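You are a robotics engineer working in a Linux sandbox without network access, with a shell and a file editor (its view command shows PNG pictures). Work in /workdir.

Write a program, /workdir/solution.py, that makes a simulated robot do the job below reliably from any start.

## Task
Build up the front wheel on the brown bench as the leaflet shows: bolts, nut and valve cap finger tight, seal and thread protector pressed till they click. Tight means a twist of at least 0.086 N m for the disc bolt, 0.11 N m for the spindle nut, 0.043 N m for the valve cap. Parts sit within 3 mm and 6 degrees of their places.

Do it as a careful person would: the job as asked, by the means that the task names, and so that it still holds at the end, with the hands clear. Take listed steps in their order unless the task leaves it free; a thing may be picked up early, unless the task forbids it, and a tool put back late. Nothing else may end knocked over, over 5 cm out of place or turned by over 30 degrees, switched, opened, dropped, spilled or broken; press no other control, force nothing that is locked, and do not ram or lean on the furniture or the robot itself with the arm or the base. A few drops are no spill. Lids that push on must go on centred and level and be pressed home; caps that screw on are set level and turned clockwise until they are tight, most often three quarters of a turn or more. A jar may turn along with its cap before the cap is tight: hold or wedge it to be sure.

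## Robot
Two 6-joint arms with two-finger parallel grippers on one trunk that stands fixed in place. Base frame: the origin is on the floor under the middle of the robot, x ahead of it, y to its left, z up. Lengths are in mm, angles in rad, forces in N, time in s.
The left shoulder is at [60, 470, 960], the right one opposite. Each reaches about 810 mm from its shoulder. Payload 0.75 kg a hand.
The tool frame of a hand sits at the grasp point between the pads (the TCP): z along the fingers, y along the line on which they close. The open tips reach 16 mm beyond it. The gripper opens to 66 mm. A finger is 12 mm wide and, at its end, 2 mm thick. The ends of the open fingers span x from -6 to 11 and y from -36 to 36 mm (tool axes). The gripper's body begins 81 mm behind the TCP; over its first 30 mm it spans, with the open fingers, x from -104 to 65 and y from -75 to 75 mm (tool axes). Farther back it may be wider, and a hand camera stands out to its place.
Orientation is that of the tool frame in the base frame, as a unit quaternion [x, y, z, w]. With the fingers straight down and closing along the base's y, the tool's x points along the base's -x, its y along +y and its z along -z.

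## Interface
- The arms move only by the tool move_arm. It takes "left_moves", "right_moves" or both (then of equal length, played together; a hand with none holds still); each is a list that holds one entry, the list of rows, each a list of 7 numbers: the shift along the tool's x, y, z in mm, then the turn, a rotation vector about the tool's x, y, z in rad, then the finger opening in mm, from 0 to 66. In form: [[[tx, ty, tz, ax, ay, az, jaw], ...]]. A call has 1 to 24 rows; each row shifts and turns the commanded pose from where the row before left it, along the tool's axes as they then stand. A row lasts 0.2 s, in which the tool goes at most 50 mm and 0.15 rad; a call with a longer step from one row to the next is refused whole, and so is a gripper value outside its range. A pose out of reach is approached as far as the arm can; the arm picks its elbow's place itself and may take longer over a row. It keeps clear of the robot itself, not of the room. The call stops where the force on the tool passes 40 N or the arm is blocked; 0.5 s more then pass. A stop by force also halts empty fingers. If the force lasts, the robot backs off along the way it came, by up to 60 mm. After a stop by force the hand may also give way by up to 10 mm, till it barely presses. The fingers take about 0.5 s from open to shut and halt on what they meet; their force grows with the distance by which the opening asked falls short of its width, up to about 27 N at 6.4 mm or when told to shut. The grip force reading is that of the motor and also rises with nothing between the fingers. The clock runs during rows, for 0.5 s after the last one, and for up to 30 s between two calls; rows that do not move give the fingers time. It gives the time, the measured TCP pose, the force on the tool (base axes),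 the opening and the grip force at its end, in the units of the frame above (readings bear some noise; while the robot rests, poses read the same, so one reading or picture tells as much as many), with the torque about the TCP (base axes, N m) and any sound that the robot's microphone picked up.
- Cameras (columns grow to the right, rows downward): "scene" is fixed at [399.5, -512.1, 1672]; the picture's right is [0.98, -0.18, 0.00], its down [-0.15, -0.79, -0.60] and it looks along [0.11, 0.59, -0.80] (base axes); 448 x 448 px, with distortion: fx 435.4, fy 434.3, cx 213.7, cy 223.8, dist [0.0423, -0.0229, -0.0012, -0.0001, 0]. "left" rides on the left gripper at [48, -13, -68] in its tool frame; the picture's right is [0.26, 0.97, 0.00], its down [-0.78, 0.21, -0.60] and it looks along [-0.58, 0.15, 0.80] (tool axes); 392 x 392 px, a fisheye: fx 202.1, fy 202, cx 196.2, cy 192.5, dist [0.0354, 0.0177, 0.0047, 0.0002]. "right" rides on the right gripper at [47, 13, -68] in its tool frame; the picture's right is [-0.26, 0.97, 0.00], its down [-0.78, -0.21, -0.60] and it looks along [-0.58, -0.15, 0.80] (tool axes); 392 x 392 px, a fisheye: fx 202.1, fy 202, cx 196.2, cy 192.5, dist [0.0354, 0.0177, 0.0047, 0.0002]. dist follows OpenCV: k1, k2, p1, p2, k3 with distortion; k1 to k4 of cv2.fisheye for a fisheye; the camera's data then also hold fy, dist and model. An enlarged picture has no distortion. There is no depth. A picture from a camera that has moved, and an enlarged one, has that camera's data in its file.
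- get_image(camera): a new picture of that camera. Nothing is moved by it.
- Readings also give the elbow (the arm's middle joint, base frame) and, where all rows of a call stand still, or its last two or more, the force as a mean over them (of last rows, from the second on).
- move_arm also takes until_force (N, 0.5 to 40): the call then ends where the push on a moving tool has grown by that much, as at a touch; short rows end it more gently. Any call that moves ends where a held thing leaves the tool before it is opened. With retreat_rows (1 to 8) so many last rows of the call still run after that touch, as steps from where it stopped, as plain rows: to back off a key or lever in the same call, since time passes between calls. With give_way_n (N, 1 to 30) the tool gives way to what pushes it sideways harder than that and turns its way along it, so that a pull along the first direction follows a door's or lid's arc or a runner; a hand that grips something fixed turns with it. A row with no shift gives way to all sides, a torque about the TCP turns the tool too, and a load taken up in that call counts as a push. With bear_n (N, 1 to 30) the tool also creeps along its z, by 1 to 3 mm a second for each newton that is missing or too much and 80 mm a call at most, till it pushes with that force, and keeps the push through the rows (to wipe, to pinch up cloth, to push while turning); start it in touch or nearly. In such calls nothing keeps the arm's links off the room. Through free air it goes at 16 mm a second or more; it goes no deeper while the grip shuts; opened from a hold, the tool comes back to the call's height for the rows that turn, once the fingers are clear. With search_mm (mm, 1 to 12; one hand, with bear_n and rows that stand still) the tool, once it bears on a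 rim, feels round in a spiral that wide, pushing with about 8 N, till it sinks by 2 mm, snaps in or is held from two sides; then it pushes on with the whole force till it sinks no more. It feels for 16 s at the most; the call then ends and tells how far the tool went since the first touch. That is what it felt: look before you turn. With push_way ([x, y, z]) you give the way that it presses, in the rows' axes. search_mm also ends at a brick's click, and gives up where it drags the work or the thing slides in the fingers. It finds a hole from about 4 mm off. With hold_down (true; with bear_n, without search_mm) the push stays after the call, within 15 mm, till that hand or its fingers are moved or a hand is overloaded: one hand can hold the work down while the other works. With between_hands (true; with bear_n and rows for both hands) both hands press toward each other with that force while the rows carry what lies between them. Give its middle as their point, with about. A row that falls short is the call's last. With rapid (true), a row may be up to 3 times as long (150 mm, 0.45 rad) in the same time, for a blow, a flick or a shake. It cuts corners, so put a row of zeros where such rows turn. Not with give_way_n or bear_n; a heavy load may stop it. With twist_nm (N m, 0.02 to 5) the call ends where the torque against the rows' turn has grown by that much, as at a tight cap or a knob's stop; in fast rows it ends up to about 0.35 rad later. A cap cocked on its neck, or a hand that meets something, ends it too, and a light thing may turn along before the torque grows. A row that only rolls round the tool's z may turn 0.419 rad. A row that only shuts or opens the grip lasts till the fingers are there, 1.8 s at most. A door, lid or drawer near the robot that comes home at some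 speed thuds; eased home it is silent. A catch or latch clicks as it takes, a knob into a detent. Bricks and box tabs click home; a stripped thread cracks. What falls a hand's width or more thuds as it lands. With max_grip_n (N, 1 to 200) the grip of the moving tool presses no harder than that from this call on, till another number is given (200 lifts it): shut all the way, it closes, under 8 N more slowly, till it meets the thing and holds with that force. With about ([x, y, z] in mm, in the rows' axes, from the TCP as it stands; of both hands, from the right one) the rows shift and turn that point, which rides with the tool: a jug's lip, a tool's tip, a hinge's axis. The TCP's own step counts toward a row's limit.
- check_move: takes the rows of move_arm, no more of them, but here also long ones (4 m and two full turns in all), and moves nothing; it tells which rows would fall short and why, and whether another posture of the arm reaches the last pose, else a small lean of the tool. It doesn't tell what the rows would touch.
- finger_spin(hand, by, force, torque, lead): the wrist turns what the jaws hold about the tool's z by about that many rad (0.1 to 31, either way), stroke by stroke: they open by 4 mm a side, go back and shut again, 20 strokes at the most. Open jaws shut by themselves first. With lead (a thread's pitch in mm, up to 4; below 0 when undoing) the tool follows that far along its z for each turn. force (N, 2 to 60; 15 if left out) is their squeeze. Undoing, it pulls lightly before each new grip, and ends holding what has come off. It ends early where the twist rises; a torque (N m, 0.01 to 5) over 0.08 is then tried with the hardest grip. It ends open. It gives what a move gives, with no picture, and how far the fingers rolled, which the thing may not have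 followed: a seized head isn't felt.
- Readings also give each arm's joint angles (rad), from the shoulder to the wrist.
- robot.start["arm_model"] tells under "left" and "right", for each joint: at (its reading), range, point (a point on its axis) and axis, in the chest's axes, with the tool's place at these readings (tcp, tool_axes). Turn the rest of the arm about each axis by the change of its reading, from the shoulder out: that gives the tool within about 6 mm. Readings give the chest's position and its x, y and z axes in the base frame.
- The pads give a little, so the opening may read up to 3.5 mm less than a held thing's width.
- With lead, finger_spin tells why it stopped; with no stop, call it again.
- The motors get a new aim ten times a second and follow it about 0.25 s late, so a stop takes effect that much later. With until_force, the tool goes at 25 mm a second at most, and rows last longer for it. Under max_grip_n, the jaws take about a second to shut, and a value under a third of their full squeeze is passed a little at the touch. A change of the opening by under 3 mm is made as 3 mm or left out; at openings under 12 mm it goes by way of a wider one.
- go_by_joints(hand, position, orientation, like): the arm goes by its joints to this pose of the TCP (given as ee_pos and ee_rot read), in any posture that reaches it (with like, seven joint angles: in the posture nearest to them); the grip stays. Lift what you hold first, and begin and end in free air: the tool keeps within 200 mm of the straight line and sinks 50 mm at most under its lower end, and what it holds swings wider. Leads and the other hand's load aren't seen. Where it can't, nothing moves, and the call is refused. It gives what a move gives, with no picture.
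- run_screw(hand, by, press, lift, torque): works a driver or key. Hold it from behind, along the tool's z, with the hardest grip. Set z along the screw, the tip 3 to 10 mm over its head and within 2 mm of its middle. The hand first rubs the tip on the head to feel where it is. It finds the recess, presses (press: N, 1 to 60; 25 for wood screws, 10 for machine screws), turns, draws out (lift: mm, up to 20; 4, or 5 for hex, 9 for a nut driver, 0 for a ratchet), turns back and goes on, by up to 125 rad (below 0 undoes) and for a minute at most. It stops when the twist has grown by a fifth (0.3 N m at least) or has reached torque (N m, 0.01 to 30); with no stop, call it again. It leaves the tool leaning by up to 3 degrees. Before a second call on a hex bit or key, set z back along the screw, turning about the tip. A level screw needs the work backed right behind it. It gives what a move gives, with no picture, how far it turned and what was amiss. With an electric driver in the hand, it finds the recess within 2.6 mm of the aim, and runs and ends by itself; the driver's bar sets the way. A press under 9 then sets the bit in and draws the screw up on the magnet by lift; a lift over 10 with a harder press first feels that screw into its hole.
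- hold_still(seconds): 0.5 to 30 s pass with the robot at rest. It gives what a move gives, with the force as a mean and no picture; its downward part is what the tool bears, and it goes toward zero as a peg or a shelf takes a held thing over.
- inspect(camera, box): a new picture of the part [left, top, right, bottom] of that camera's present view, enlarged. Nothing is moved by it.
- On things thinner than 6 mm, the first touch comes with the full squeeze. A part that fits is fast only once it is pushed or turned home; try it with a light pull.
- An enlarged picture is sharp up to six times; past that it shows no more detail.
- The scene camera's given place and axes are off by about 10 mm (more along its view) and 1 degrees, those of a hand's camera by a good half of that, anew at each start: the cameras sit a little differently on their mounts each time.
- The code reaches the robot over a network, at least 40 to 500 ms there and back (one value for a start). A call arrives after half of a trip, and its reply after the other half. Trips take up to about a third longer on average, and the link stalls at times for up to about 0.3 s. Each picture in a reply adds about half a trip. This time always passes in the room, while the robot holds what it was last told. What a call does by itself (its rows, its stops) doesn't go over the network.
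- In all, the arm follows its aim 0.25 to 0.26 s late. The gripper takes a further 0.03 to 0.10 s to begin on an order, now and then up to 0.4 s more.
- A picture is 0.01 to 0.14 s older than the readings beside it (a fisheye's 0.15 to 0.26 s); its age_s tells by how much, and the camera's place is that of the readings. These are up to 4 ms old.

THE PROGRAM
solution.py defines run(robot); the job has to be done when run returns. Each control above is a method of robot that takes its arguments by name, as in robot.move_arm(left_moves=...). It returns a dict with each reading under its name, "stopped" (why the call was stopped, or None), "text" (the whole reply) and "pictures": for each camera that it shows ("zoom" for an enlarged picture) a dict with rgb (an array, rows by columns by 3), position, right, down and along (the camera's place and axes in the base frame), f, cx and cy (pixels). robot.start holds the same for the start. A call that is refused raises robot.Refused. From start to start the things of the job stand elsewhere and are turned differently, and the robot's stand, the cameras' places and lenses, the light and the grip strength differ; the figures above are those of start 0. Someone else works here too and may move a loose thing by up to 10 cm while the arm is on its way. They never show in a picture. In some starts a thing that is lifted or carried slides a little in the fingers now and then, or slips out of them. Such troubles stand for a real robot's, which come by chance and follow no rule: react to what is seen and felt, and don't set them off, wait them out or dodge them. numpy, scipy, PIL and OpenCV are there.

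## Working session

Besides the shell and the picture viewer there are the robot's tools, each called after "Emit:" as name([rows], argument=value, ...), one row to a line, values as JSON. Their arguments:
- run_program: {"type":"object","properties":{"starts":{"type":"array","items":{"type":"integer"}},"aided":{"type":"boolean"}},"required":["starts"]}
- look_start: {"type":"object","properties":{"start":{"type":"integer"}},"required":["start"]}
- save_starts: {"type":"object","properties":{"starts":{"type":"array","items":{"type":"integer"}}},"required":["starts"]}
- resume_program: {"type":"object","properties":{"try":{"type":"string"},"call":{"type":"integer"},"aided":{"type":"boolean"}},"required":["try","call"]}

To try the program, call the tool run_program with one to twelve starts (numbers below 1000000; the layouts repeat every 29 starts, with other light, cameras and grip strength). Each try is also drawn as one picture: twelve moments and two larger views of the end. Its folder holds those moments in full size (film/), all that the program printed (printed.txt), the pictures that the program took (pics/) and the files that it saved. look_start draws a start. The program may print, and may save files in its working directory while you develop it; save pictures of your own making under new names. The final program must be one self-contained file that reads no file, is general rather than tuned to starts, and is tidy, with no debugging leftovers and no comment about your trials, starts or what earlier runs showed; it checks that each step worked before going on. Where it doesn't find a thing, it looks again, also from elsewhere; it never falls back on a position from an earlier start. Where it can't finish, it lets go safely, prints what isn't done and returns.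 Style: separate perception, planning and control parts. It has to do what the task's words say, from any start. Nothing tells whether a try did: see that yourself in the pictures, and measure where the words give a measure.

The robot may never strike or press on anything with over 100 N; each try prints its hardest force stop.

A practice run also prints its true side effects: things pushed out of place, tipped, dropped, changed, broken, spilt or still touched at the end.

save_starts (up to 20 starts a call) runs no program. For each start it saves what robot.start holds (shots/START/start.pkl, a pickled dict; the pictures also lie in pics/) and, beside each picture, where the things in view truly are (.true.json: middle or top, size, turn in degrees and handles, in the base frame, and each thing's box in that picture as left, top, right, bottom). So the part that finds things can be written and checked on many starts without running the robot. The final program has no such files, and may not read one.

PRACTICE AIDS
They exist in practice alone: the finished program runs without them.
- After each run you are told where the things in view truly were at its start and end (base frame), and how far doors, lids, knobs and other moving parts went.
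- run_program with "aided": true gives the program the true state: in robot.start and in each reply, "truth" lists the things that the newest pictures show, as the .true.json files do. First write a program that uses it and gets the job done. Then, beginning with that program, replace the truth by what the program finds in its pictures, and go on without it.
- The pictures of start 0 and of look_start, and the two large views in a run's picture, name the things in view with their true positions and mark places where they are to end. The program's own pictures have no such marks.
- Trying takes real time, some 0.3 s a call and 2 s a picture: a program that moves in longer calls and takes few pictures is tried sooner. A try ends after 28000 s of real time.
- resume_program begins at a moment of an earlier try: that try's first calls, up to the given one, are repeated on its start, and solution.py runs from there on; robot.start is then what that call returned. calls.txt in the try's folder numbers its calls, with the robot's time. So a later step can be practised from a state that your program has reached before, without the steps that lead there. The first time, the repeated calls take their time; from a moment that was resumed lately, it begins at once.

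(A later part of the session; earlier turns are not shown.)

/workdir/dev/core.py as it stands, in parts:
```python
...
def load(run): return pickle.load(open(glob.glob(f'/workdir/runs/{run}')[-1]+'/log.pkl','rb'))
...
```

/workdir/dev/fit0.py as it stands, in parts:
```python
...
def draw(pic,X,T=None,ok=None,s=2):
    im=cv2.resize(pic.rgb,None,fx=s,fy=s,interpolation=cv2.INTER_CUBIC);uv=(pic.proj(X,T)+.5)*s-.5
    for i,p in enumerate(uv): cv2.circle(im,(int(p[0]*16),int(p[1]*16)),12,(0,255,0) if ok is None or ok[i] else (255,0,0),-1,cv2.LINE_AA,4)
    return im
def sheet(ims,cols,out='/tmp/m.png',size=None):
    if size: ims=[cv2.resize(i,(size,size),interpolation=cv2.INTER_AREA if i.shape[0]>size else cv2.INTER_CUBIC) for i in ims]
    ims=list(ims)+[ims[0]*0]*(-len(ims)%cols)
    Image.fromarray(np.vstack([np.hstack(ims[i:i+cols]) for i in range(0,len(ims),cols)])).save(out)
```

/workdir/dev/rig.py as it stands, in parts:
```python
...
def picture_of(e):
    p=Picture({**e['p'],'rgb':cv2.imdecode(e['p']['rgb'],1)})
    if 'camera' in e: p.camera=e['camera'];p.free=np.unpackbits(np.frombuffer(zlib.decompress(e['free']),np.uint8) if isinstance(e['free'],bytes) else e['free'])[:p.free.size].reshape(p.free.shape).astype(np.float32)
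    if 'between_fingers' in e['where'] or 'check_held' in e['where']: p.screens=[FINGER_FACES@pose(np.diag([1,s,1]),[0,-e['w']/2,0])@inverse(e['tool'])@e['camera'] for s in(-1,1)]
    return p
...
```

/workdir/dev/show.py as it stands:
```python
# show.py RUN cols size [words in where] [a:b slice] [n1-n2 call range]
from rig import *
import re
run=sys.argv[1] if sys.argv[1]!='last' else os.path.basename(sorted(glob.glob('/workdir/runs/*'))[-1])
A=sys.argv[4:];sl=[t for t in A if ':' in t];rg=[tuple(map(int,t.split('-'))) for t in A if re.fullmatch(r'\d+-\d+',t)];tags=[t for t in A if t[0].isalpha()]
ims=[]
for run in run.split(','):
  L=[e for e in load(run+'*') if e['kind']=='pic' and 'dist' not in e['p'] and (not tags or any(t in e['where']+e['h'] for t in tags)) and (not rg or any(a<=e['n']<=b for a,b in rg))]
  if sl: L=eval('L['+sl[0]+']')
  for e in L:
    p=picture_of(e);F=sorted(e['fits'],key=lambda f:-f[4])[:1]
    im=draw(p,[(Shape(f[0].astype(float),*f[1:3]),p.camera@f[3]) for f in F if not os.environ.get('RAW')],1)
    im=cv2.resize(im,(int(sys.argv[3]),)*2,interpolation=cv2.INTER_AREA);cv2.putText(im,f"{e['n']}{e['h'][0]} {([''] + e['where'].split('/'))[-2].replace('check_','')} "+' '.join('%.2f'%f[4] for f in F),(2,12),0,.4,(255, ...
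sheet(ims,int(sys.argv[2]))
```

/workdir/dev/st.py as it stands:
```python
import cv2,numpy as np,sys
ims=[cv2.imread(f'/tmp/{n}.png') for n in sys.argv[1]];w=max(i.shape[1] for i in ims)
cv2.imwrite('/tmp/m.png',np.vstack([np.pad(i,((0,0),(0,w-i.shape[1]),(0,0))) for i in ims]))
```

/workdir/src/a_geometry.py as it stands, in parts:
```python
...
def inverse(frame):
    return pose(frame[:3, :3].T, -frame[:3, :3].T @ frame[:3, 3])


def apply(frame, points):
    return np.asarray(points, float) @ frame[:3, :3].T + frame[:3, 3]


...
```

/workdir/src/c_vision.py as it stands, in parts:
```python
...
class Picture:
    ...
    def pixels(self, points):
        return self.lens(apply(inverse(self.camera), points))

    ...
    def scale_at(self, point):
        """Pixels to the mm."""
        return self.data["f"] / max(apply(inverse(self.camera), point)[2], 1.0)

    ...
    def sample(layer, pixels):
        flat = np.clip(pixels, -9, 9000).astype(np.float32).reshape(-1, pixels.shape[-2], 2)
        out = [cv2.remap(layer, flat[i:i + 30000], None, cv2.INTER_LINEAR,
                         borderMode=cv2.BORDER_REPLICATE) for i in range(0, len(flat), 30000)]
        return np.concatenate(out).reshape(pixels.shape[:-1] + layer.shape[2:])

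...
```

```bash
cd /workdir/dev; cat > sd.sh <<'EOF'
#!/bin/bash
# sd.sh RUN a b
awk -v a=$2 -v b=$3 '{x=substr($1,2)+0; if(x>=a&&x<=b){$1=$1;print}}' /workdir/runs/$1/said.txt | cut -c1-${4:-130}
EOF
chmod +x sd.sh; ./sd.sh 060_start21 1842 1876; ./sd.sh 060_start9 2005 2066;  python3 show.py 060_start1 4 260 686-697 747-759; ./sd.sh 060_start1 250 256; python3 - <<'EOF'
from rig import *
for e in load('060_start1'):
    if 686<=e['n']<=700 or 745<e['n']<760: print(e['n'],e['kind'],e['where'][-40:],end=' | ')
EOF
```

```text
[1842 2851s] height spindle nut 887.26 [ -0.19 -0.58 887.68] -21.17 0.78 1.00 [(888.0, -171.0)]
[1846 2855s] grip 18.40 [ 0.12 -0.03 0.48]
[1847 2859s] end 18.40 [ 0.29 -0.02 -0.06] -81.51 [-17.3 5.3 1.2] 0.09
[1849 2864s] grip 18.40 [-0.25 -0.4 0.98]
[1850 2868s] end 18.40 [0.25 0.16 0.27] -81.47 [-17.6 4.7 0.7] 0.08
[1852 2873s] grip 18.40 [-0.15 -0.31 0.57]
[1853 2877s] end 18.40 [0.21 0.13 0.43] -80.35 [-15.4 3.2 0.1] 0.28
[1857 2883s] height spindle nut 886.11 [ -0.27 -0.73 886.76] -17.69 0.74 1.00 [(887.0, -167.0)]
[1861 2887s] grip 18.40 [0.43 0.25 0.36]
[1862 2889s] >> carry_out/fit_nut/screw/turn stopped in row 7 (left hand): the held thing left the tool; the commanded pose i
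[1863 2890s] end 13.70 [1.35 0.62 5.07] -8.07 [-6.5 2.8 -2.8] -0.12
[1865 2893s] grip 18.40 [-0.35 -0.01 0.47]
[1866 2896s] >> carry_out/fit_nut/screw/turn stopped in row 7 (left hand): the held thing left the tool; the commanded pose i
[1867 2896s] end 13.30 [0.87 0.75 5.13] -10.44 [-5.7 2.7 -3.2] -0.07
[1869 2900s] grip 18.40 [-0.26 -0.15 0.17]
[1870 2902s] >> carry_out/fit_nut/screw/turn stopped in row 7 (left hand): the held thing left the tool; the commanded pose i
[1871 2903s] end 13.30 [0.27 0.74 5.02] -9.85 [-5.7 1.8 -3.5] -0.06
[1873 2906s] grip 18.40 [-0.13 -0.01 0.36]
[1874 2908s] >> carry_out/fit_nut/screw/turn stopped in row 7 (left hand): the held thing left the tool; the commanded pose i
[1875 2909s] end 13.50 [1.07 0.87 5. ] -8.37 [-2.8 0.4 -2.3] -0.06
[1876 2912s] TROUBLE the spindle nut doesn't come tight @screw<fit_nut
[2008 3309s] grip 18.40 [-0.09 -0.79 0.03]
[2009 3313s] end 18.40 [-0.23 -0.25 -0.52] -72.95 [-21.3 3.2 -0.8] 0.12
[2013 3320s] height spindle nut 887.23 [ -0.41 -0.91 888.44] -12.71 0.85 1.00 [(888.0, 137.0)]
[2017 3324s] grip 18.40 [ 0.32 -0.16 0.02]
[2018 3328s] end 18.40 [ 0.14 -0.52 -0.1 ] -72.95 [-19.8 3.8 -2.9] 0.12
[2020 3334s] grip 18.40 [-0.24 -0.65 1.27]
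[2021 3338s] end 18.40 [ 0.04 -0.04 0.69] -73.11 [-22.9 4. -1.8] 0.11
[2023 3343s] grip 18.40 [ 0.4 -0.14 0.94]
[2024 3347s] end 18.40 [ 0.14 -0.68 0.56] -72.97 [-19.8 3.8 -0.7] 0.09
[2028 3354s] height spindle nut 886.09 [ -0.26 -0.5 886.91] -12.89 0.68 1.00 []
[2036 3363s] grip 18.40 [ 0.12 -0.38 -0.11]
[2037 3367s] end 16.80 [ 2.02 -8.4 2.33] -74.00 [-13.4 -0.9 -2.8] 0.07
[2039 3373s] grip 20.90 [-0.24 -0.63 -0.33]
[2040 3377s] end 17.20 [ 1.94 -8.18 1.58] -74.01 [-13.2 -0.6 -4.1] 0.07
[2044 3384s] grip 20.90 [-0.01 -0.35 -0.2 ]
[2045 3388s] end 20.80 [ 1.27 -4.46 -0.25] -72.49 [-10.2 0.1 -2.4] 0.33
[2049 3394s] height spindle nut 886.00 [ -0.26 -0.7 886.92] 16.87 0.82 1.00 []
[2053 3399s] grip 20.90 [-0.29 -0.86 -0.2 ]
[2054 3403s] end 20.70 [ 1.36 -4.3 0.1 ] -72.30 [-15.5 -0.1 -4.6] 0.30
[2056 3409s] grip 20.80 [-0.24 -0.63 0.78]
[2057 3413s] end 20.60 [ 1.2 -4.42 1.27] -72.70 [-13.9 -1.2 -3.6] 0.07
[2059 3418s] grip 20.90 [ 0.39 -0.43 0.13]
[2060 3423s] end 17.90 [ 1.79 -7. 1.51] -73.99 [-10.9 -0.7 -3.2] -0.07
[2064 3429s] height spindle nut 885.93 [ -0.25 -0.5 886.64] 16.88 0.84 1.00 []
[2066 3433s] cp 12
[253 320s] cp 1
686 move carry_out/fit_bolt/watch_wheel/travel | 687 move h_wheel/check_hub/look/come_to_rest/wait | 688 pic _out/fit_bolt/watch_wheel/check_hub/look | 689 move tch/fetch/ferry_to_stand/use/park/travel | 690 move /fetch/fetch/ferry_to_stand/hover/travel | 691 move /fetch/fetch/ferry_to_stand/hover/travel | 692 move ding/fit_standing/look/come_to_rest/wait | 693 pic and/see/check_standing/fit_standing/look | 694 move h/fetch/ferry_to_stand/take/hover/travel | 695 move h/fetch/ferry_to_stand/take/hover/travel | 696 move ding/fit_standing/look/come_to_rest/wait | 697 pic ake/see/check_standing/fit_standing/look | 698 move /recover/clear_hands/withdraw/relax/move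 | 699 move ry_out/recover/clear_hands/withdraw/grip | 700 move ry_out/recover/clear_hands/withdraw/grip | 746 pic carry_out/recover/seek/scan/look | 747 move out/fit_bolt/watch_wheel/use/park/travel | 748 move carry_out/fit_bolt/watch_wheel/travel | 749 move h_wheel/check_hub/look/come_to_rest/wait | 750 pic _out/fit_bolt/watch_wheel/check_hub/look | 751 move tch/fetch/ferry_to_stand/use/park/travel | 752 move /fetch/fetch/ferry_to_stand/hover/travel | 753 move /fetch/fetch/ferry_to_stand/hover/travel | 754 move ding/fit_standing/look/come_to_rest/wait | 755 pic and/see/check_standing/fit_standing/look | 756 move h/fetch/ferry_to_stand/take/hover/travel | 757 move h/fetch/ferry_to_stand/take/hover/travel | 758 move ding/fit_standing/look/come_to_rest/wait | 759 pic ake/see/check_standing/fit_standing/look | 
```

```bash
cd /workdir/dev; sed -i "s/load(run+'\*')/load(run)/" show.py; python3 show.py 060_start1 4 260 690-697 755-759; cp /tmp/m.png /tmp/a.png; python3 - <<'EOF'
from rig import *
ims=[]
for run,name,X in(('060_start17','bolt',[416,-213,749]),('060_start5','collar',[562,-187,751])):
    k=0
    for e in load(run):
        if e['kind']=='pic' and 'camera' in e and (e['n']>690 or name=='bolt'):
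            p=picture_of(e);uv=p.pixels(np.array(X,float))
            if (uv>30).all() and (uv<p.size-30).all() and p.sample(p.free,uv[None])[0]>.5 and apply(inverse(p.camera),np.array(X,float))[2]>0:
                print(run,e['n'],e['where'][-30:],round(p.scale_at(np.array(X,float)),1),end='; ');k+=1
                if k in(1,2,3,4): ims.append(draw(p,[],1,str(e['n'])))
sheet(ims,4,'/tmp/b.png',260)
EOF
python3 st.py ab; ./sd.sh 060_start13 567 812 110 | cut -c1-120 | awk 'NR<14 || !/>>/'
```

```text
060_start17 7 d_fingers/look_at_fingers/look 0.6; 060_start17 169 carry_out/survey/scan/look 2.0; 060_start17 170 y/find_parts/fit_standing/look 2.9; 060_start17 171 y/find_parts/fit_standing/look 5.1; 060_start17 173 y/find_parts/fit_standing/look 5.5; 060_start17 176 carry_out/survey/scan/look 2.4; 060_start17 178 y/find_parts/fit_standing/look 3.6; 060_start17 181 y/find_parts/fit_standing/look 5.0; 060_start17 183 y/find_parts/fit_standing/look 6.1; 060_start17 259 carry_out/survey/scan/look 1.1; 060_start17 261 y/find_parts/fit_standing/look 2.4; 060_start17 339 carry_out/survey/scan/look 1.9; 060_start17 340 y/find_parts/fit_standing/look 5.1; 060_start17 345 carry_out/survey/scan/look 2.6; 060_start17 347 y/find_parts/fit_standing/look 3.7; 060_start17 506 carry_out/survey/scan/look 1.9; 060_start17 508 y/find_parts/fit_standing/look 3.2; 060_start17 509 y/find_parts/fit_standing/look 5.3; 060_start17 510 y/find_parts/fit_standing/look 5.0; 060_start17 513 carry_out/survey/scan/look 2.3; 060_start17 514 y/find_parts/fit_standing/look 3.9; 060_start17 519 y/find_parts/fit_standing/look 4.7; 060_start17 705 eck_standing/fit_standing/look 2.2; 060_start17 706 g/fetch/fetch/take/glance/look 1.5; 060_start17 707 e/find_parts/fit_standing/look 4.7; 060_start17 708 e/find_parts/fit_standing/look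 5.2; 060_start17 712 eck_standing/fit_standing/look 3.4; 060_start17 826 h/fetch/ferry/take/glance/look 2.7; 060_start17 827 e/find_parts/fit_standing/look 4.8; 060_start17 840 _down/glance_ahead/glance/look 2.5; 060_start17 841 e/find_parts/fit_standing/look 4.7; 060_start17 854 eck_standing/fit_standing/look 2.1; 060_start17 855 g/fetch/fetch/take/glance/look 1.5; 060_start17 856 e/find_parts/fit_standing/look 5.3; 060_start17 871 held/look_between_fingers/look 3.1; 060_start5 703 rry_out/recover/seek/scan/look 1.6; 060_start5 704 k/find_parts/fit_standing/look 2.9; 060_start5 705 k/find_parts/fit_standing/look 4.9; 060_start5 706 k/find_parts/fit_standing/look 5.0; 060_start5 707 k/find_parts/fit_standing/look 4.9; 060_start5 708 k/find_parts/fit_standing/look 5.0; 060_start5 711 rry_out/recover/seek/scan/look 2.4; 060_start5 712 k/find_parts/fit_standing/look 2.7; 060_start5 713 k/find_parts/fit_standing/look 5.5; 060_start5 714 k/find_parts/fit_standing/look 5.6; 060_start5 715 k/find_parts/fit_standing/look 5.6; 060_start5 716 k/find_parts/fit_standing/look 5.6; 060_start5 727 k/find_parts/fit_standing/look 3.0; 060_start5 903 rry_out/recover/seek/scan/look 1.7; 060_start5 904 k/find_parts/fit_standing/look 2.8; 060_start5 906 k/find_parts/fit_standing/look 5.0; 060_start5 907 k/find_parts/fit_standing/look 5.0; 060_start5 908 k/find_parts/fit_standing/look 5.0; 060_start5 909 k/find_parts/fit_standing/look 5.1; 060_start5 910 k/find_parts/fit_standing/look 5.0; 060_start5 913 rry_out/recover/seek/scan/look 2.3; 060_start5 914 k/find_parts/fit_standing/look 5.3; 060_start5 915 k/find_parts/fit_standing/look 5.3; 060_start5 916 k/find_parts/fit_standing/look 5.3; 060_start5 917 k/find_parts/fit_standing/look 5.4; 060_start5 927 k/find_parts/fit_standing/look 3.0; 060_start5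 949 rry_out/recover/seek/scan/look 1.0; 060_start5 950 k/find_parts/fit_standing/look 2.4; 060_start5 1031 rry_out/recover/seek/scan/look 1.4; 060_start5 1032 k/find_parts/fit_standing/look 2.9; 060_start5 1038 rry_out/recover/seek/scan/look 1.6; 060_start5 1039 k/find_parts/fit_standing/look 3.2; 060_start5 1040 k/find_parts/fit_standing/look 5.1; 060_start5 1041 k/find_parts/fit_standing/look 5.2; 060_start5 1042 k/find_parts/fit_standing/look 5.1; 060_start5 1043 k/find_parts/fit_standing/look 5.2; 060_start5 1044 k/find_parts/fit_standing/look 5.2; 060_start5 1047 rry_out/recover/seek/scan/look 2.0; 060_start5 1117 rry_out/recover/seek/scan/look 1.6; 060_start5 1118 k/find_parts/fit_standing/look 2.9; 060_start5 1119 k/find_parts/fit_standing/look 4.9; 060_start5 1120 k/find_parts/fit_standing/look 5.0; 060_start5 1121 k/find_parts/fit_standing/look 4.9; 060_start5 1122 k/find_parts/fit_standing/look 5.0; 060_start5 1125 rry_out/recover/seek/scan/look 2.4; 060_start5 1126 k/find_parts/fit_standing/look 5.7; 060_start5 1127 k/find_parts/fit_standing/look 5.7; 060_start5 1128 k/find_parts/fit_standing/look 5.7; 060_start5 1129 k/find_parts/fit_standing/look 5.7; 060_start5 1139 k/find_parts/fit_standing/look 3.0; 060_start5 1319 rry_out/recover/seek/scan/look 1.7; 060_start5 1320 k/find_parts/fit_standing/look 2.9; 060_start5 1322 k/find_parts/fit_standing/look 5.0; 060_start5 1323 k/find_parts/fit_standing/look 5.1; 060_start5 1324 k/find_parts/fit_standing/look 5.1; 060_start5 1325 k/find_parts/fit_standing/look 5.1; 060_start5 1326 k/find_parts/fit_standing/look 5.0; 060_start5 1329 rry_out/recover/seek/scan/look 2.3; 060_start5 1330 k/find_parts/fit_standing/look 5.3; 060_start5 1331 k/find_parts/fit_standing/look 5.4; 060_start5 1332 k/find_parts/fit_standing/look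 5.4; 060_start5 1333 k/find_parts/fit_standing/look 5.4; 060_start5 1364 rry_out/recover/seek/scan/look 1.0; 060_start5 1365 k/find_parts/fit_standing/look 2.4; 060_start5 1444 rry_out/recover/seek/scan/look 1.4; 060_start5 1445 k/find_parts/fit_standing/look 2.9; 060_start5 1451 rry_out/recover/seek/scan/look 1.7; 060_start5 1452 k/find_parts/fit_standing/look 3.2; 060_start5 1453 k/find_parts/fit_standing/look 5.1; 060_start5 1454 k/find_parts/fit_standing/look 5.2; 060_start5 1455 k/find_parts/fit_standing/look 5.2; 060_start5 1456 k/find_parts/fit_standing/look 5.2; 060_start5 1457 k/find_parts/fit_standing/look 5.1; 060_start5 1460 rry_out/recover/seek/scan/look 2.1; [567 714s] cp 4
[570 716s] wheel [0.23 0.08 0. ] 0.09 0.90
[570 716s] plan (158, 1, 30, 18, array([-5.66, -5.66, 0. ]))
[582 745s] >> carry_out/fit/bring/set_down/travel stopped in row 8 (left hand): the held thing left the tool; 
[583 746s] TROUBLE the brake disc isn't in the fingers @check_grip<bring<fit
[593 755s] wheel [0.01 0.06 0. ] 0.07 0.89
[654 826s] wheel [0.13 0.15 0. ] 0.08 0.89
[654 826s] plan (-22, 1, 25, 22, array([-12.93, -5.36, 0. ]))
[667 842s] >> carry_out/fit/bring/settle stopped (left hand): the force on the tool passed its limit at 40 N (
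[669 844s] >> carry_out/fit/bring/settle stopped (left hand): the force on the tool passed its limit at 41 N (
[671 846s] >> carry_out/fit/bring/settle stopped (left hand): the force on the tool passed its limit at 41 N (
[673 848s] >> carry_out/fit/bring/settle stopped (left hand): the force on the tool passed its limit at 42 N (
[675 851s] >> carry_out/fit/bring/settle stopped (left hand): the force on the tool passed its limit at 40 N (
[679 854s] unsettled [3.51 1.79 5.39]
[699 886s] TROUBLE the left arm was stopped in row 8 (left hand): the force on the tool passed its limit at 40
[709 896s] wheel [ 0.15 -0.09 0. ] 0.09 0.88
[773 969s] wheel [0.09 0.07 0. ] 0.07 0.88
[773 969s] plan (158, -1, 30, 10, array([0.77, 1.85, 0. ]))
[793 1007s] TROUBLE the brake disc isn't in the fingers @check_grip<bring<fit
```

View /tmp/m.png

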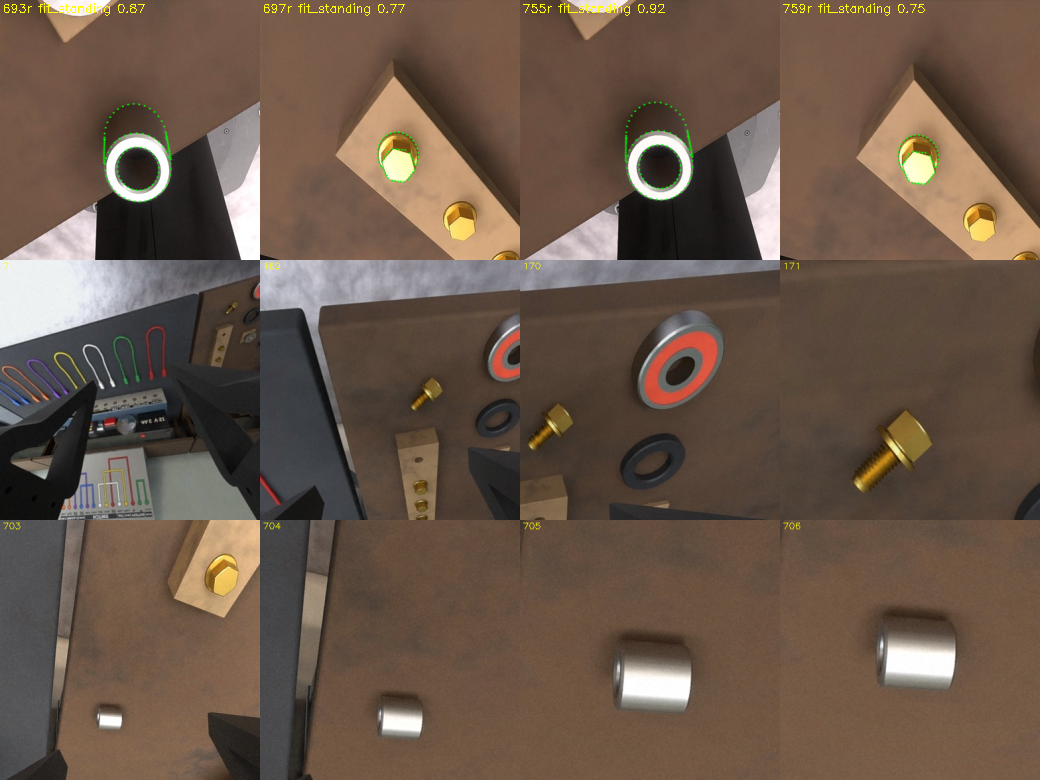

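```bash
cd /workdir; cat src/f_plan.py
```

```text
# =====================================================================================
# Planning: postures and routes that keep clear of the room
# =====================================================================================

JOINT_LOW = np.array([-3.0, -1.7, 0.33, -2.3, 0.2, -2.9])
JOINT_HIGH = np.array([3.0, 1.19, 2.9, 2.3, 2.1, 2.9])
LEANS = np.array([10, 0, 20, 30, 40, 50]) * DEG
ROOMY = 18.0    # more clearance than this makes a grip no better


@lru_cache(maxsize=64)
def hand_points(opening, lens_y=0):
    """Points on the hand's skin, in the tool's frame."""
    depths = np.array([16, 8, 0, -8, -16, -24, -32, -40, -48, -60, -73])
    back, front, inner, outer = (np.interp(depths, [-73, -48, -33, 16], sizes) for sizes in (
        [-21, -28, -22, -5], [21, 30, 25, 10.7], [0, 7, 5.5, 0], [28, 28, 24, 3]))
    points = [np.c_[x, side * (opening / 2 + y), depths]
              for x, y, side in product((back, (back + front) / 2, front), (inner, outer), (-1, 1))]
    blocks = [((-20, 20), range(-75, 76, 15), (-78, -100)),             # rail
              ((44, 66), (lens_y - 13, lens_y + 13), (-72, -95)),       # camera
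              ((-38, 32), (-20, 20), (-88, -130)),                      # body
              ((-112, -85, -60), (-23, 0, 23), (-96, -140)),            # bracket
              ((-37, 22), (-37, 0, 37), (-135, -165, -200))]            # wrist
    return np.vstack(points + [list(product(*block)) for block in blocks])


def finger_gap(tool, opening, points):
    """The least distance of these points from the two wedge-shaped fingers."""
    x, y, z = apply(inverse(tool), points).T
    back, out = 16 - z, np.abs(y) - opening / 2
    return np.max([-back, 0.94 * (-2 - 0.364 * back - x), 0.94 * (x - 8.6 - 0.37 * back),
                   0.11 * back - out, 0.95 * (out - 2 - 0.33 * back)], 0).min()


def post_points(at, radius, low, high, rings=9):
    """Points on the wall of an upright post."""
    rim = radius * level(np.arange(16) * np.pi / 8) + [at[0], at[1], 0]
    return np.vstack([rim + z * UP for z in np.linspace(low, high, rings)])


def box_gap(points, low, high):
    out = np.maximum(np.array(low) - points, points - np.array(high))
    return length(np.maximum(out, 0)) + np.minimum(out.max(-1), 0)


def post_gap(points, x, y, radius, top):
    out = np.stack([length(points[..., :2] - [x, y]) - radius, points[..., 2] - top], -1)
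    return length(np.maximum(out, 0)) + np.minimum(out.max(-1), 0)


def hand_pose(place, yaw, lean, point=TOE):
    """The tool's pose that brings a point of the hand to this place."""
    axes = tool_axes(yaw, lean)
    return pose(axes, np.asarray(place, float) - axes @ point)


def grip_pose(axis, toe, yaw, lean, roll=0.0):
    """The tool's pose with the pads at an upright axis and the toes at this height."""
    tool = hand_pose([axis[0], axis[1], 0], yaw, lean, PAD)
    tool = shifted(tool, (toe - apply(tool, TOE)[2]) * UP)
    return turned(tool, from_rotvec(roll * level(yaw)), apply(tool, PAD)) if roll else tool


def poses_round(tool, axis, angle, step=0.1):
    """The poses of a swing about an upright axis."""
    count = int(abs(angle) / step) + 1
    return [turned(tool, rot_z(angle * (i + 1) / count), axis) for i in range(count)]


def yaw_of(tool):
    return heading(np.cross(tool[:3, 1], UP))


def lean_of(tool):
    return np.arctan2(-tool[2, 0], -tool[2, 2])


def hold_of(tool, part):
    """The pose in the tool's frame of a part that the closing pads have set straight."""
    lean, rise = lean_of(tool), apply(tool, PAD)[2] - part.place[2]
    axes = tool_axes(0, lean).T
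    return pose(axes, apply(inverse(tool), part.place + rise * UP) * [1, 0, 1] - rise * axes[:, 2])


def bite_of(tool, kind, place):
    """How far an upright part could stand to either side before the pads would squeeze it out."""
    rim = polygon(np.array([(-9, 0, -4), (-2, 0, 16), (9, 0, 16), (16, 0, -4)]), 0.5).edges[:, :3]
    bites = []
    for side in (-0.5, 0.5):
        pad = apply(tool, rim + [0, side * kind.width, 0]) - place
        ahead = pad[pad[:, 2] < 0.8 * kind.height] @ level(yaw_of(tool))
        bites.append(min(ahead.max(initial=-20), -ahead.min(initial=20)))
    return min(bites) + 0.1 * kind.width


def poses_between(a, b, count):
    turn = to_rotvec(a[:3, :3].T @ b[:3, :3])
    start, way = apply(a, TIP), apply(b, TIP) - apply(a, TIP)
    steps = [(a[:3, :3] @ from_rotvec(turn * t), t) for t in np.arange(1, count + 1) / count]
    return [pose(axes, start + way * t - axes @ TIP) for axes, t in steps]


class Room:
    """What the arms have to keep clear of. Loose things are lists of upright posts."""

    def __init__(self):
        self.wheel = None
        self.posts = {}

    @property
    def hub(self):
        return self.wheel[:3, 3]

    def note(self, part):
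        self.posts[part] = [(*part.place[:2], 0.55 * part.kind.width, part.top[2])]

    def forget(self, place):
        """Drops the parts that were noted at this place."""
        self.posts = {thing: posts for thing, posts in self.posts.items()
                      if not (isinstance(thing, Part) and length(thing.place - place) < 15)}

    def small_posts(self):
        return [post for thing, posts in self.posts.items() if not isinstance(thing, str)
                for post in posts]

    def note_wheel(self, wheel):
        self.wheel = wheel
        x, y, _ = self.hub
        self.posts["hub"] = [(x, y, 50, SPIGOT + 10), (x, y, 6, SPINDLE_TOP + 6), (x, y, 110, SPIGOT)]
        x, y, z = apply(wheel, VALVE)
        self.posts["valve"] = [(x, y, 6, z + 6)]

    def gap(self, points, ignore=()):
        """Distance from each point to the nearest obstacle."""
        gaps = [box_gap(points, (-900, -612, 0), (181, 612, 836))]
        if "bench" not in ignore:
            gaps.append(points[..., 2] - BENCH)
        if self.wheel is None:
            return np.minimum(gaps[0], box_gap(points, (250, -900, 0), (2000, 900, SPINDLE_TOP)))
        own = points - [self.hub[0], self.hub[1], 0]
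        radius = length(own[..., :2])
        gaps += [np.hypot(radius - 246, own[..., 2] - 815) - 35,                # tyre
                 post_gap(own, 0, 0, 215, 838),                                 # rim and spokes
                 box_gap(np.abs(own), (0, 152, 0), (226, 225, 775)),            # wheel stand
                 box_gap(own, (143, -2000, 0), (900, 2000, 902)),               # shelf
                 box_gap(own, (150, -330, 0), (900, 330, 1200)),                # leaflet
                 box_gap(own, (-2000, 565, 0), (900, 2000, 2000)),              # wall
                 box_gap(own, (-340, -2000, 0), (900, -560, 765))]              # the next bench
        gaps += [post_gap(points, *post) for name, posts in self.posts.items()
                 if name not in ignore for post in posts]
        return np.min(gaps, 0)

    def is_free(self, spot):
        return self.gap(spot + 3 * UP, ["bench"]) > 35


@dataclass(order=True)
class Grasp:
    """A pose of the tool for taking a part; grasps compare by their merit."""
    merit: float = -np.inf
    tool: np.ndarray = field(default=None, compare=False)
    opening: float = 0.0


@dataclass(order=True)
class Stroke:
    """A turn of the leaning hand about an upright axis, clockwise from first to last.

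    Where the spindle leaves no room for that, it is taken between the fingers as a brace: the left
    finger rests on it while the right one bears on the part.
    """
    merit: float
    lean: float
    first: float
    last: float
    brace: np.ndarray = field(default=None, compare=False)      # the spindle, seen from the axis

    @property
    def middle(self):
        return (self.first + self.last) / 2

    @property
    def entry(self):
        """A heading with which the hand can come down holding the part."""
        return self.middle if self.brace is None else heading(-self.brace)

    def spread(self, yaw):
        """By how much the brace keeps the fingers wider than the part."""
        return 0.0 if self.brace is None else max(0.0, rot_z(-yaw) @ self.brace @ [0.11, 1, 0])

    def tools(self, axis, toe):
        """The poses from first to last; a braced finger also draws back to roll the part."""
        count = int((self.first - self.last) / 0.138) + 2
        leads = np.linspace(2, -2, count) * (self.brace is not None)
        return [grip_pose(axis + rot_z(yaw) @ [lead, self.spread(yaw) / 2, 0], toe, yaw, self.lean)
                for yaw, lead in zip(np.linspace(self.first, self.last, count), leads)]


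class Planner:
    """Finds the postures and routes of one arm."""

    def __init__(self, linkage, room):
        self.linkage, self.room = linkage, room
        self.lens_y = -14 * np.sign(linkage.shoulder[1])

    def bearing_of(self, place):
        return heading(np.asarray(place) - self.linkage.shoulder)

    def reaches(self, tool, elbow=0.0):
        """Whether the arm can take this pose with its elbow bent by at least so much."""
        q = self.linkage.joints(tool)
        return bool(np.all(q > JOINT_LOW) and np.all(q < JOINT_HIGH) and q[2] > elbow)

    def strain(self, tool):
        """Grows as the arm nears its full stretch, or the wrist is straight or wound up."""
        q = self.linkage.joints(tool)
        return (np.interp(q[2], [0.3, 0.75, 1.1], [3.2, 0.5, 0]) + 6 * max(0, 0.5 - q[4])
                + 0.4 * abs(q[3]) + 0.4 * abs(q[5]))

    def clearance(self, tool, opening, ignore=(), load=()):
        """The least distance of the hand, its load and the forearm from the room."""
        skin = np.vstack([hand_points(round(opening), self.lens_y), np.reshape(load, (-1, 3))])
        _, points, _ = self.linkage.frames(self.linkage.joints(tool))
        gaps = self.room.gap(np.vstack([apply(tool, skin), np.linspace(points[2], points[3], 5)]),
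                             ignore)
        return min(gaps[:-5].min(), gaps[-5:].min() - 40)

    def grasp(self, kind, place, leans, turn=None, ignore=()):
        """The best plain grip on an upright part; turn is that of its flats."""
        best, bearing, opening = Grasp(), self.bearing_of(place), kind.width + 12
        yaws = bearing + np.arange(-100, 101, 10) * DEG
        if kind.flats and turn is not None:
            yaws = bearing + wrap(turn - bearing, 60 * DEG) + np.arange(-2, 3) * 60 * DEG
        for lean, yaw in product(leans, yaws):
            tool = grip_pose(place, place[2] + kind.toe, yaw, lean)
            if self.reaches(tool) and self.reaches(shifted(tool, 40 * UP)):
                ease = 30 - 4 * self.strain(tool) - 6 * abs(lean - leans[0])
                if ease + ROOMY > best.merit:
                    gap = self.clearance(tool, opening, ("bench", *ignore))
                    if gap > 6 and ease + min(gap, ROOMY) > best.merit:
                        best = Grasp(ease + min(gap, ROOMY), tool, opening)
        return best

    def cramped_grasp(self, kind, place, ignore):
        """The best grip, rolled or shallow if need be, on a part that is hard to get at."""
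        opening = (1.15 if kind.flats else 1) * kind.width + 7

        def grasp(settings):
            yaw, lean, roll, higher, shorter = settings
            toe = max(kind.toe, 2 + (opening / 2 + 2) * abs(np.sin(roll))) + 10 * higher
            tool = grip_pose(place - 10 * shorter * level(yaw), place[2] + toe, yaw, lean, roll)
            if not (self.reaches(tool) and -0.3 < lean < 1 and abs(roll) < 0.6 and higher >= 0):
                return Grasp()
            body = apply(tool, hand_points(round(opening), self.lens_y)[132:])
            gap = min(self.clearance(tool, opening, ("bench", *ignore)), body[:, 2].min() - BENCH)
            return Grasp(np.interp(gap, [-100, 3, 10], [-100, 3, 6]) - 0.5 * self.strain(tool)
                         + np.interp(bite_of(tool, kind, place), [-20, 2.5, 5], [-45, 0, 2])
                         - 4 * abs(roll) - higher, tool, opening)

        steps = np.random.default_rng(0).normal(size=(300, 5)) * np.geomspace(0.15, 0.01, 300)[:, None]
        grid = product(np.arange(0, 6.28, 0.25), np.arange(-0.1, 1, 0.2), (-0.5, -0.25, 0, 0.25, 0.5))
        found = []
        for settings in sorted(([*g, 0.1, 0] for g in grid), key=grasp)[-4:]:
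            best = grasp(settings)
            for step in steps:
                other = grasp(settings + step)
                if other > best:
                    best, settings = other, settings + step
            found.append(best)
        return max(found)

    def way_out(self, grasp, count, ignore):
        """Poses, 5 mm apart, that lead up from a grip; the first keep the part between the pads."""
        path, across = [grasp.tool], grasp.tool[:3, 1]
        ways = np.vstack([UP, *(level(np.arange(8) * np.pi / 4) + z * UP for z in (3, 1, 0.15))])
        for step in range(count):
            options = unit(ways - (step < 4) * np.outer(ways @ across, across))
            tools = list(filter(self.reaches, (shifted(path[-1], 5 * way) for way in options
                                               if way[2] > 0)))
            path.append(max(tools or path[-1:], key=lambda tool: 0.4 * tool[2, 3] + min(
                self.clearance(tool, grasp.opening, ("bench", *ignore)), 6 + step / 2)))
        return path

    def views(self, place, distance=200):
        """Merits and poses, the best first, of slanting looks at a place along the fingers."""
        views, yaws = [], self.bearing_of(place) + np.arange(-80, 81, 20) * DEG
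        for yaw, lean in product(yaws, np.array([10, 25, 40, 55]) * DEG):
            tool = hand_pose(place, yaw, lean, np.array([48 - 0.2 * distance, 0, distance - 70]))
            if self.reaches(tool) and self.clearance(tool, 66) > 25:
                sight = np.linspace(place, apply(tool, LENS), 9)[2:]
                gap = self.room.gap(sight, ("bench", *self.room.posts)).min()
                views.append((min(gap, 60) / 20 - self.strain(tool) - 3 * abs(lean - 25 * DEG), tool))
        return sorted(views, key=lambda view: -view[0])

    def varied_views(self, place, count):
        """Poses, as unlike as can be, in which the camera sees the place ahead of the fingers."""
        bearing, tools = self.bearing_of(place), []
        nearest = min(length((place - self.linkage.shoulder)[:2]) - 20, 700)
        for back, side, height, yaw, lean in product((0, 60, 130), (-130, 0, 130), (955, 1020, 1090),
                                                     range(-75, 76, 25), range(0, 61, 15)):
            tip = self.linkage.shoulder * [1, 1, 0] + rot_z(bearing) @ [nearest - back, side, height]
            tool = hand_pose(tip, bearing + yaw * DEG, lean * DEG)
            sight = unit(place - apply(tool, LENS))
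            x, y, z = sight @ tool[:3, :3]
            if (sight[2] < -0.5 and -0.25 * z < x < 0.15 * z and abs(y) < 0.6 * z
                    and self.reaches(tool) and self.strain(tool) < 2
                    and self.clearance(tool, 66) > 40):
                tools.append(tool)
        joints, chosen = np.array([self.linkage.joints(tool) for tool in tools]), []
        novelty = 1 / (1 + length(joints - joints.mean(0)))
        for _ in range(min(count, len(tools))):
            chosen.append(novelty.argmax())
            novelty = length((joints[:, None] - joints[chosen]) * [4, 2, 2, 1, 2, 1]).min(1)
        return [tools[i] for i in chosen]

    def strokes(self, axis, toes, opening, angle, posts=None):
        """For each lean, the best first, a turn of up to this angle that is free at these heights."""
        found, yaws = {}, self.bearing_of(axis) + np.arange(120, -121, -3) * DEG
        for lean in np.arange(5, 51 if posts is None else 56, 5) * DEG:
            run = []
            for yaw in yaws:
                tools = [grip_pose(axis, toe, yaw, lean) for toe in toes]
                if not (all(self.reaches(tool, 0.6) for tool in tools)
                        and (posts is None or finger_gap(tools[0], opening, posts) > 2)
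                        and self.clearance(tools[0], opening, ("hub", "valve")) > 6):
                    run = []
                    continue
                run = [item for item in run if item[0] - yaw < angle + DEG]
                run.append((yaw, max(map(self.strain, tools))))
                merit = np.sqrt(run[0][0] - yaw) - 0.25 * lean - 0.12 * max(s for _, s in run)
                stroke = Stroke(merit, lean, run[0][0], yaw)
                found[lean] = max(stroke, found.get(lean, stroke))
        return sorted(found.values(), reverse=True)

    def bolt_strokes(self, axis):
        """Free strokes past the spindle, or braced ones where those would be too short."""
        hub, toes = self.room.hub, (872, 900)
        free = self.strokes(axis, toes, 22, 120 * DEG, post_points(hub, 6, SPIGOT, SPINDLE_TOP))
        line_to_bolt, braced = heading(axis - hub), []
        if free and free[0].first - free[0].last > 38 * DEG:
            return free
        for lean in np.array([40, 45, 50, 55]) * DEG:
            yaws = [yaw for yaw in line_to_bolt + np.arange(45, -4, -3) * DEG
                    if self.reaches(grip_pose(axis, toes[0] + 8, yaw, lean), 0.55)]
            if yaws and yaws[-1] < line_to_bolt:
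                strain = max(self.strain(grip_pose(axis, toes[1], yaw, lean)) for yaw in yaws)
                braced.append(Stroke(np.sqrt(yaws[0] - yaws[-1]) - 0.25 * lean - 0.12 * strain,
                                     lean, yaws[0], yaws[-1], hub - axis))
        return sorted(braced, reverse=True) or free

    def lifted(self, tool, by):
        """The pose that much higher, drawn in as far as the arm's reach demands."""
        tool = shifted(tool, by * UP)
        wrist = self.linkage.wrist(tool)
        excess = length(wrist[:2]) - np.sqrt(max(595 ** 2 - wrist[2] ** 2, 0))
        return shifted(tool, -max(excess, 0) * level(heading(wrist)))

    def swing(self, a, b, step):
        """Postures from one pose to another with every joint moving evenly."""
        qa, qb = self.linkage.joints(a), self.linkage.joints(b)
        marks = [self.linkage.tool(q) for q in np.linspace(qa, qb, 5)]
        hops = [twist_between(*pair) for pair in zip(marks, marks[1:])]
        count = 4 * max(max(length(hop[:3]) / step, length(hop[3:]) / 0.11) for hop in hops)
        count = int(max(count, np.abs(qb - qa).max() / 0.15)) + 1
        return [self.linkage.tool(q) for q in np.linspace(qa, qb, count + 1)[1:]]

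    def route(self, start, goal, opening, load=(), step=35):
        """Poses that lead up, across and down, no higher than it takes to keep clear."""
        def least_gap(path):
            return min(self.clearance(tool, opening, load=load) for tool in path)

        def leg(a, b):
            return poses_between(a, b, int(np.ceil(length(b[:3, 3] - a[:3, 3]) / (0.6 * step))))

        best = -np.inf, self.swing(start, goal, step)
        for height in np.arange(min(start[2, 3], goal[2, 3]), 1120, 25):
            above = [self.lifted(tool, height - tool[2, 3]) if height > tool[2, 3] + 1 else tool
                     for tool in (start, goal)]
            up, down = leg(start, above[0]), leg(goal, above[1])
            up, down = ([end] + list(takewhile(self.reaches, way))
                        for end, way in ((start, up), (goal, down)))
            across = self.swing(up[-1], down[-1], step)
            gap = least_gap([up[-1]] + across)
            if gap > best[0] + 1:
                best = gap, up[1:] + across + down[-2::-1]
            if gap > 28:
                break
        return best[1]


def bench_cells(hub):
    """Middles of the patches into which the bench top round the wheel is parted."""
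    rows = np.arange(-280, 120, 95)
    return [np.array([hub[0] + x, hub[1] + y, BENCH]) for i, x in enumerate(rows)
            for y in np.arange(-465, 500, 95)[::(-1) ** i] if np.hypot(x, y) > 270]


@dataclass
class Handover:
    """A standing part that each planner has to be able to grip with one of its leans."""
    kind: Kind
    users: list
    height: float = 0.0

    def rate(self, spot, ignore=(), least=-np.inf):
        """The merit of the poorest grip there, if it can pass the least, and the best turn."""
        best = least, None
        for turn in np.arange(6) * 10 * DEG if self.kind.flats else [None]:
            merit = np.inf
            for planner, leans in self.users:
                if merit > best[0]:
                    grasp = planner.grasp(self.kind, spot + self.height * UP, leans, turn, ignore)
                    merit = min(merit, grasp.merit)
            best = max(best, (merit, turn), key=lambda option: option[0])
        return best


def handover_spot(room, handovers):
    """The free place on the bench that suits all these handovers best, or None."""
    best = -np.inf, None
    for x, y in product(np.arange(-295, -90, 15), np.arange(-440, -60, 15)):
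        spot, merit = np.array([room.hub[0] + x, room.hub[1] + y, BENCH]), np.inf
        if room.is_free(spot):
            for handover in handovers:
                merit = min(merit, handover.rate(spot, least=best[0])[0])
            best = max(best, (merit, spot), key=lambda option: option[0])
    return best[1]


DISC_PAD = np.array([3.4, 0.0, 6.0])     # the point of the hand that holds the disc's inner ring
DISC_ROLL = 25 * DEG


def ring_grip(window, side, lean, roll):
    """One finger in the disc's middle and one in a window; the roll keeps the disc from sagging."""
    place = 41.2 * level(window) - DISC_THICKNESS / 2 * UP
    tool = hand_pose(place, window + side * np.pi / 2, lean, DISC_PAD)
    return turned(tool, from_rotvec(-roll * level(window + np.pi / 2)), place)


def plan_disc(planner, disc):
    """The tool's pose in the disc's frame for taking it, and its pose for letting go on the hub."""
    hub, best = planner.room.hub, (np.inf, None)
    spindle = post_points(hub, 6, SPIGOT, SPINDLE_TOP)
    offsets = [r * level(a) for r in range(0, 19, 2) for a in np.arange(16 if r else 1) * np.pi / 8]
    for lean, side, window in product(np.arange(10, 51, 5) * DEG, (1, -1),
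                                      np.array([22.5, -22.5, 157.5, -157.5]) * DEG):
        grip = ring_grip(window, side, lean, DISC_ROLL)
        take = disc @ grip
        if not (all(planner.reaches(shifted(take, z * UP), 0.9) for z in (0, 120))
                and planner.clearance(take, 33, ("bench", "disc")) > 8):
            continue
        for quarter, roll in product(np.arange(4) * np.pi / 2, np.array([22, 18, 14, 10]) * DEG):
            give = shifted(ring_grip(quarter + window, side, lean, roll), hub)
            give = shifted(give, (SPIGOT + 1.5 - apply(give, hand_points(25))[:, 2].min()) * UP)
            cost = planner.strain(take) + planner.strain(shifted(give, 55 * UP)) + 7 * (lean - roll)
            for offset in takewhile(lambda offset: cost + length(offset) / 6 < best[0], offsets):
                tool = shifted(give, offset)
                if (finger_gap(tool, 31, spindle) > 2.5
                        and planner.reaches(shifted(tool, 55 * UP), 0.9)):
                    best = cost + length(offset) / 6, (grip, tool)
                    plan_disc.note = (round(window / DEG), side, round(lean / DEG), round(roll / DEG), offset)  # say(
    return best[1]


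def spoke_grip(planner):
    """The tool's pose, in the frame of the disc on the hub, that holds one of its near spokes."""
    seat, depth, grips = pose(at=planner.room.hub + DISC_THICKNESS * UP), 11, []
    for spoke, lean in product(np.array([135, 180]) * DEG, np.arange(10, 36, 5) * DEG):
        radius = 68.5 - (depth * np.tan(lean + 20 * DEG) - 10 * np.cos(lean)) / 2
        grip = hand_pose(radius * level(spoke) - depth * UP, spoke + np.pi, lean)
        if planner.reaches(shifted(seat @ grip, 30 * UP)):
            grips.append((planner.strain(seat @ grip) + abs(lean - 20 * DEG), grip))
    return min(grips, key=lambda option: option[0])[1]
```

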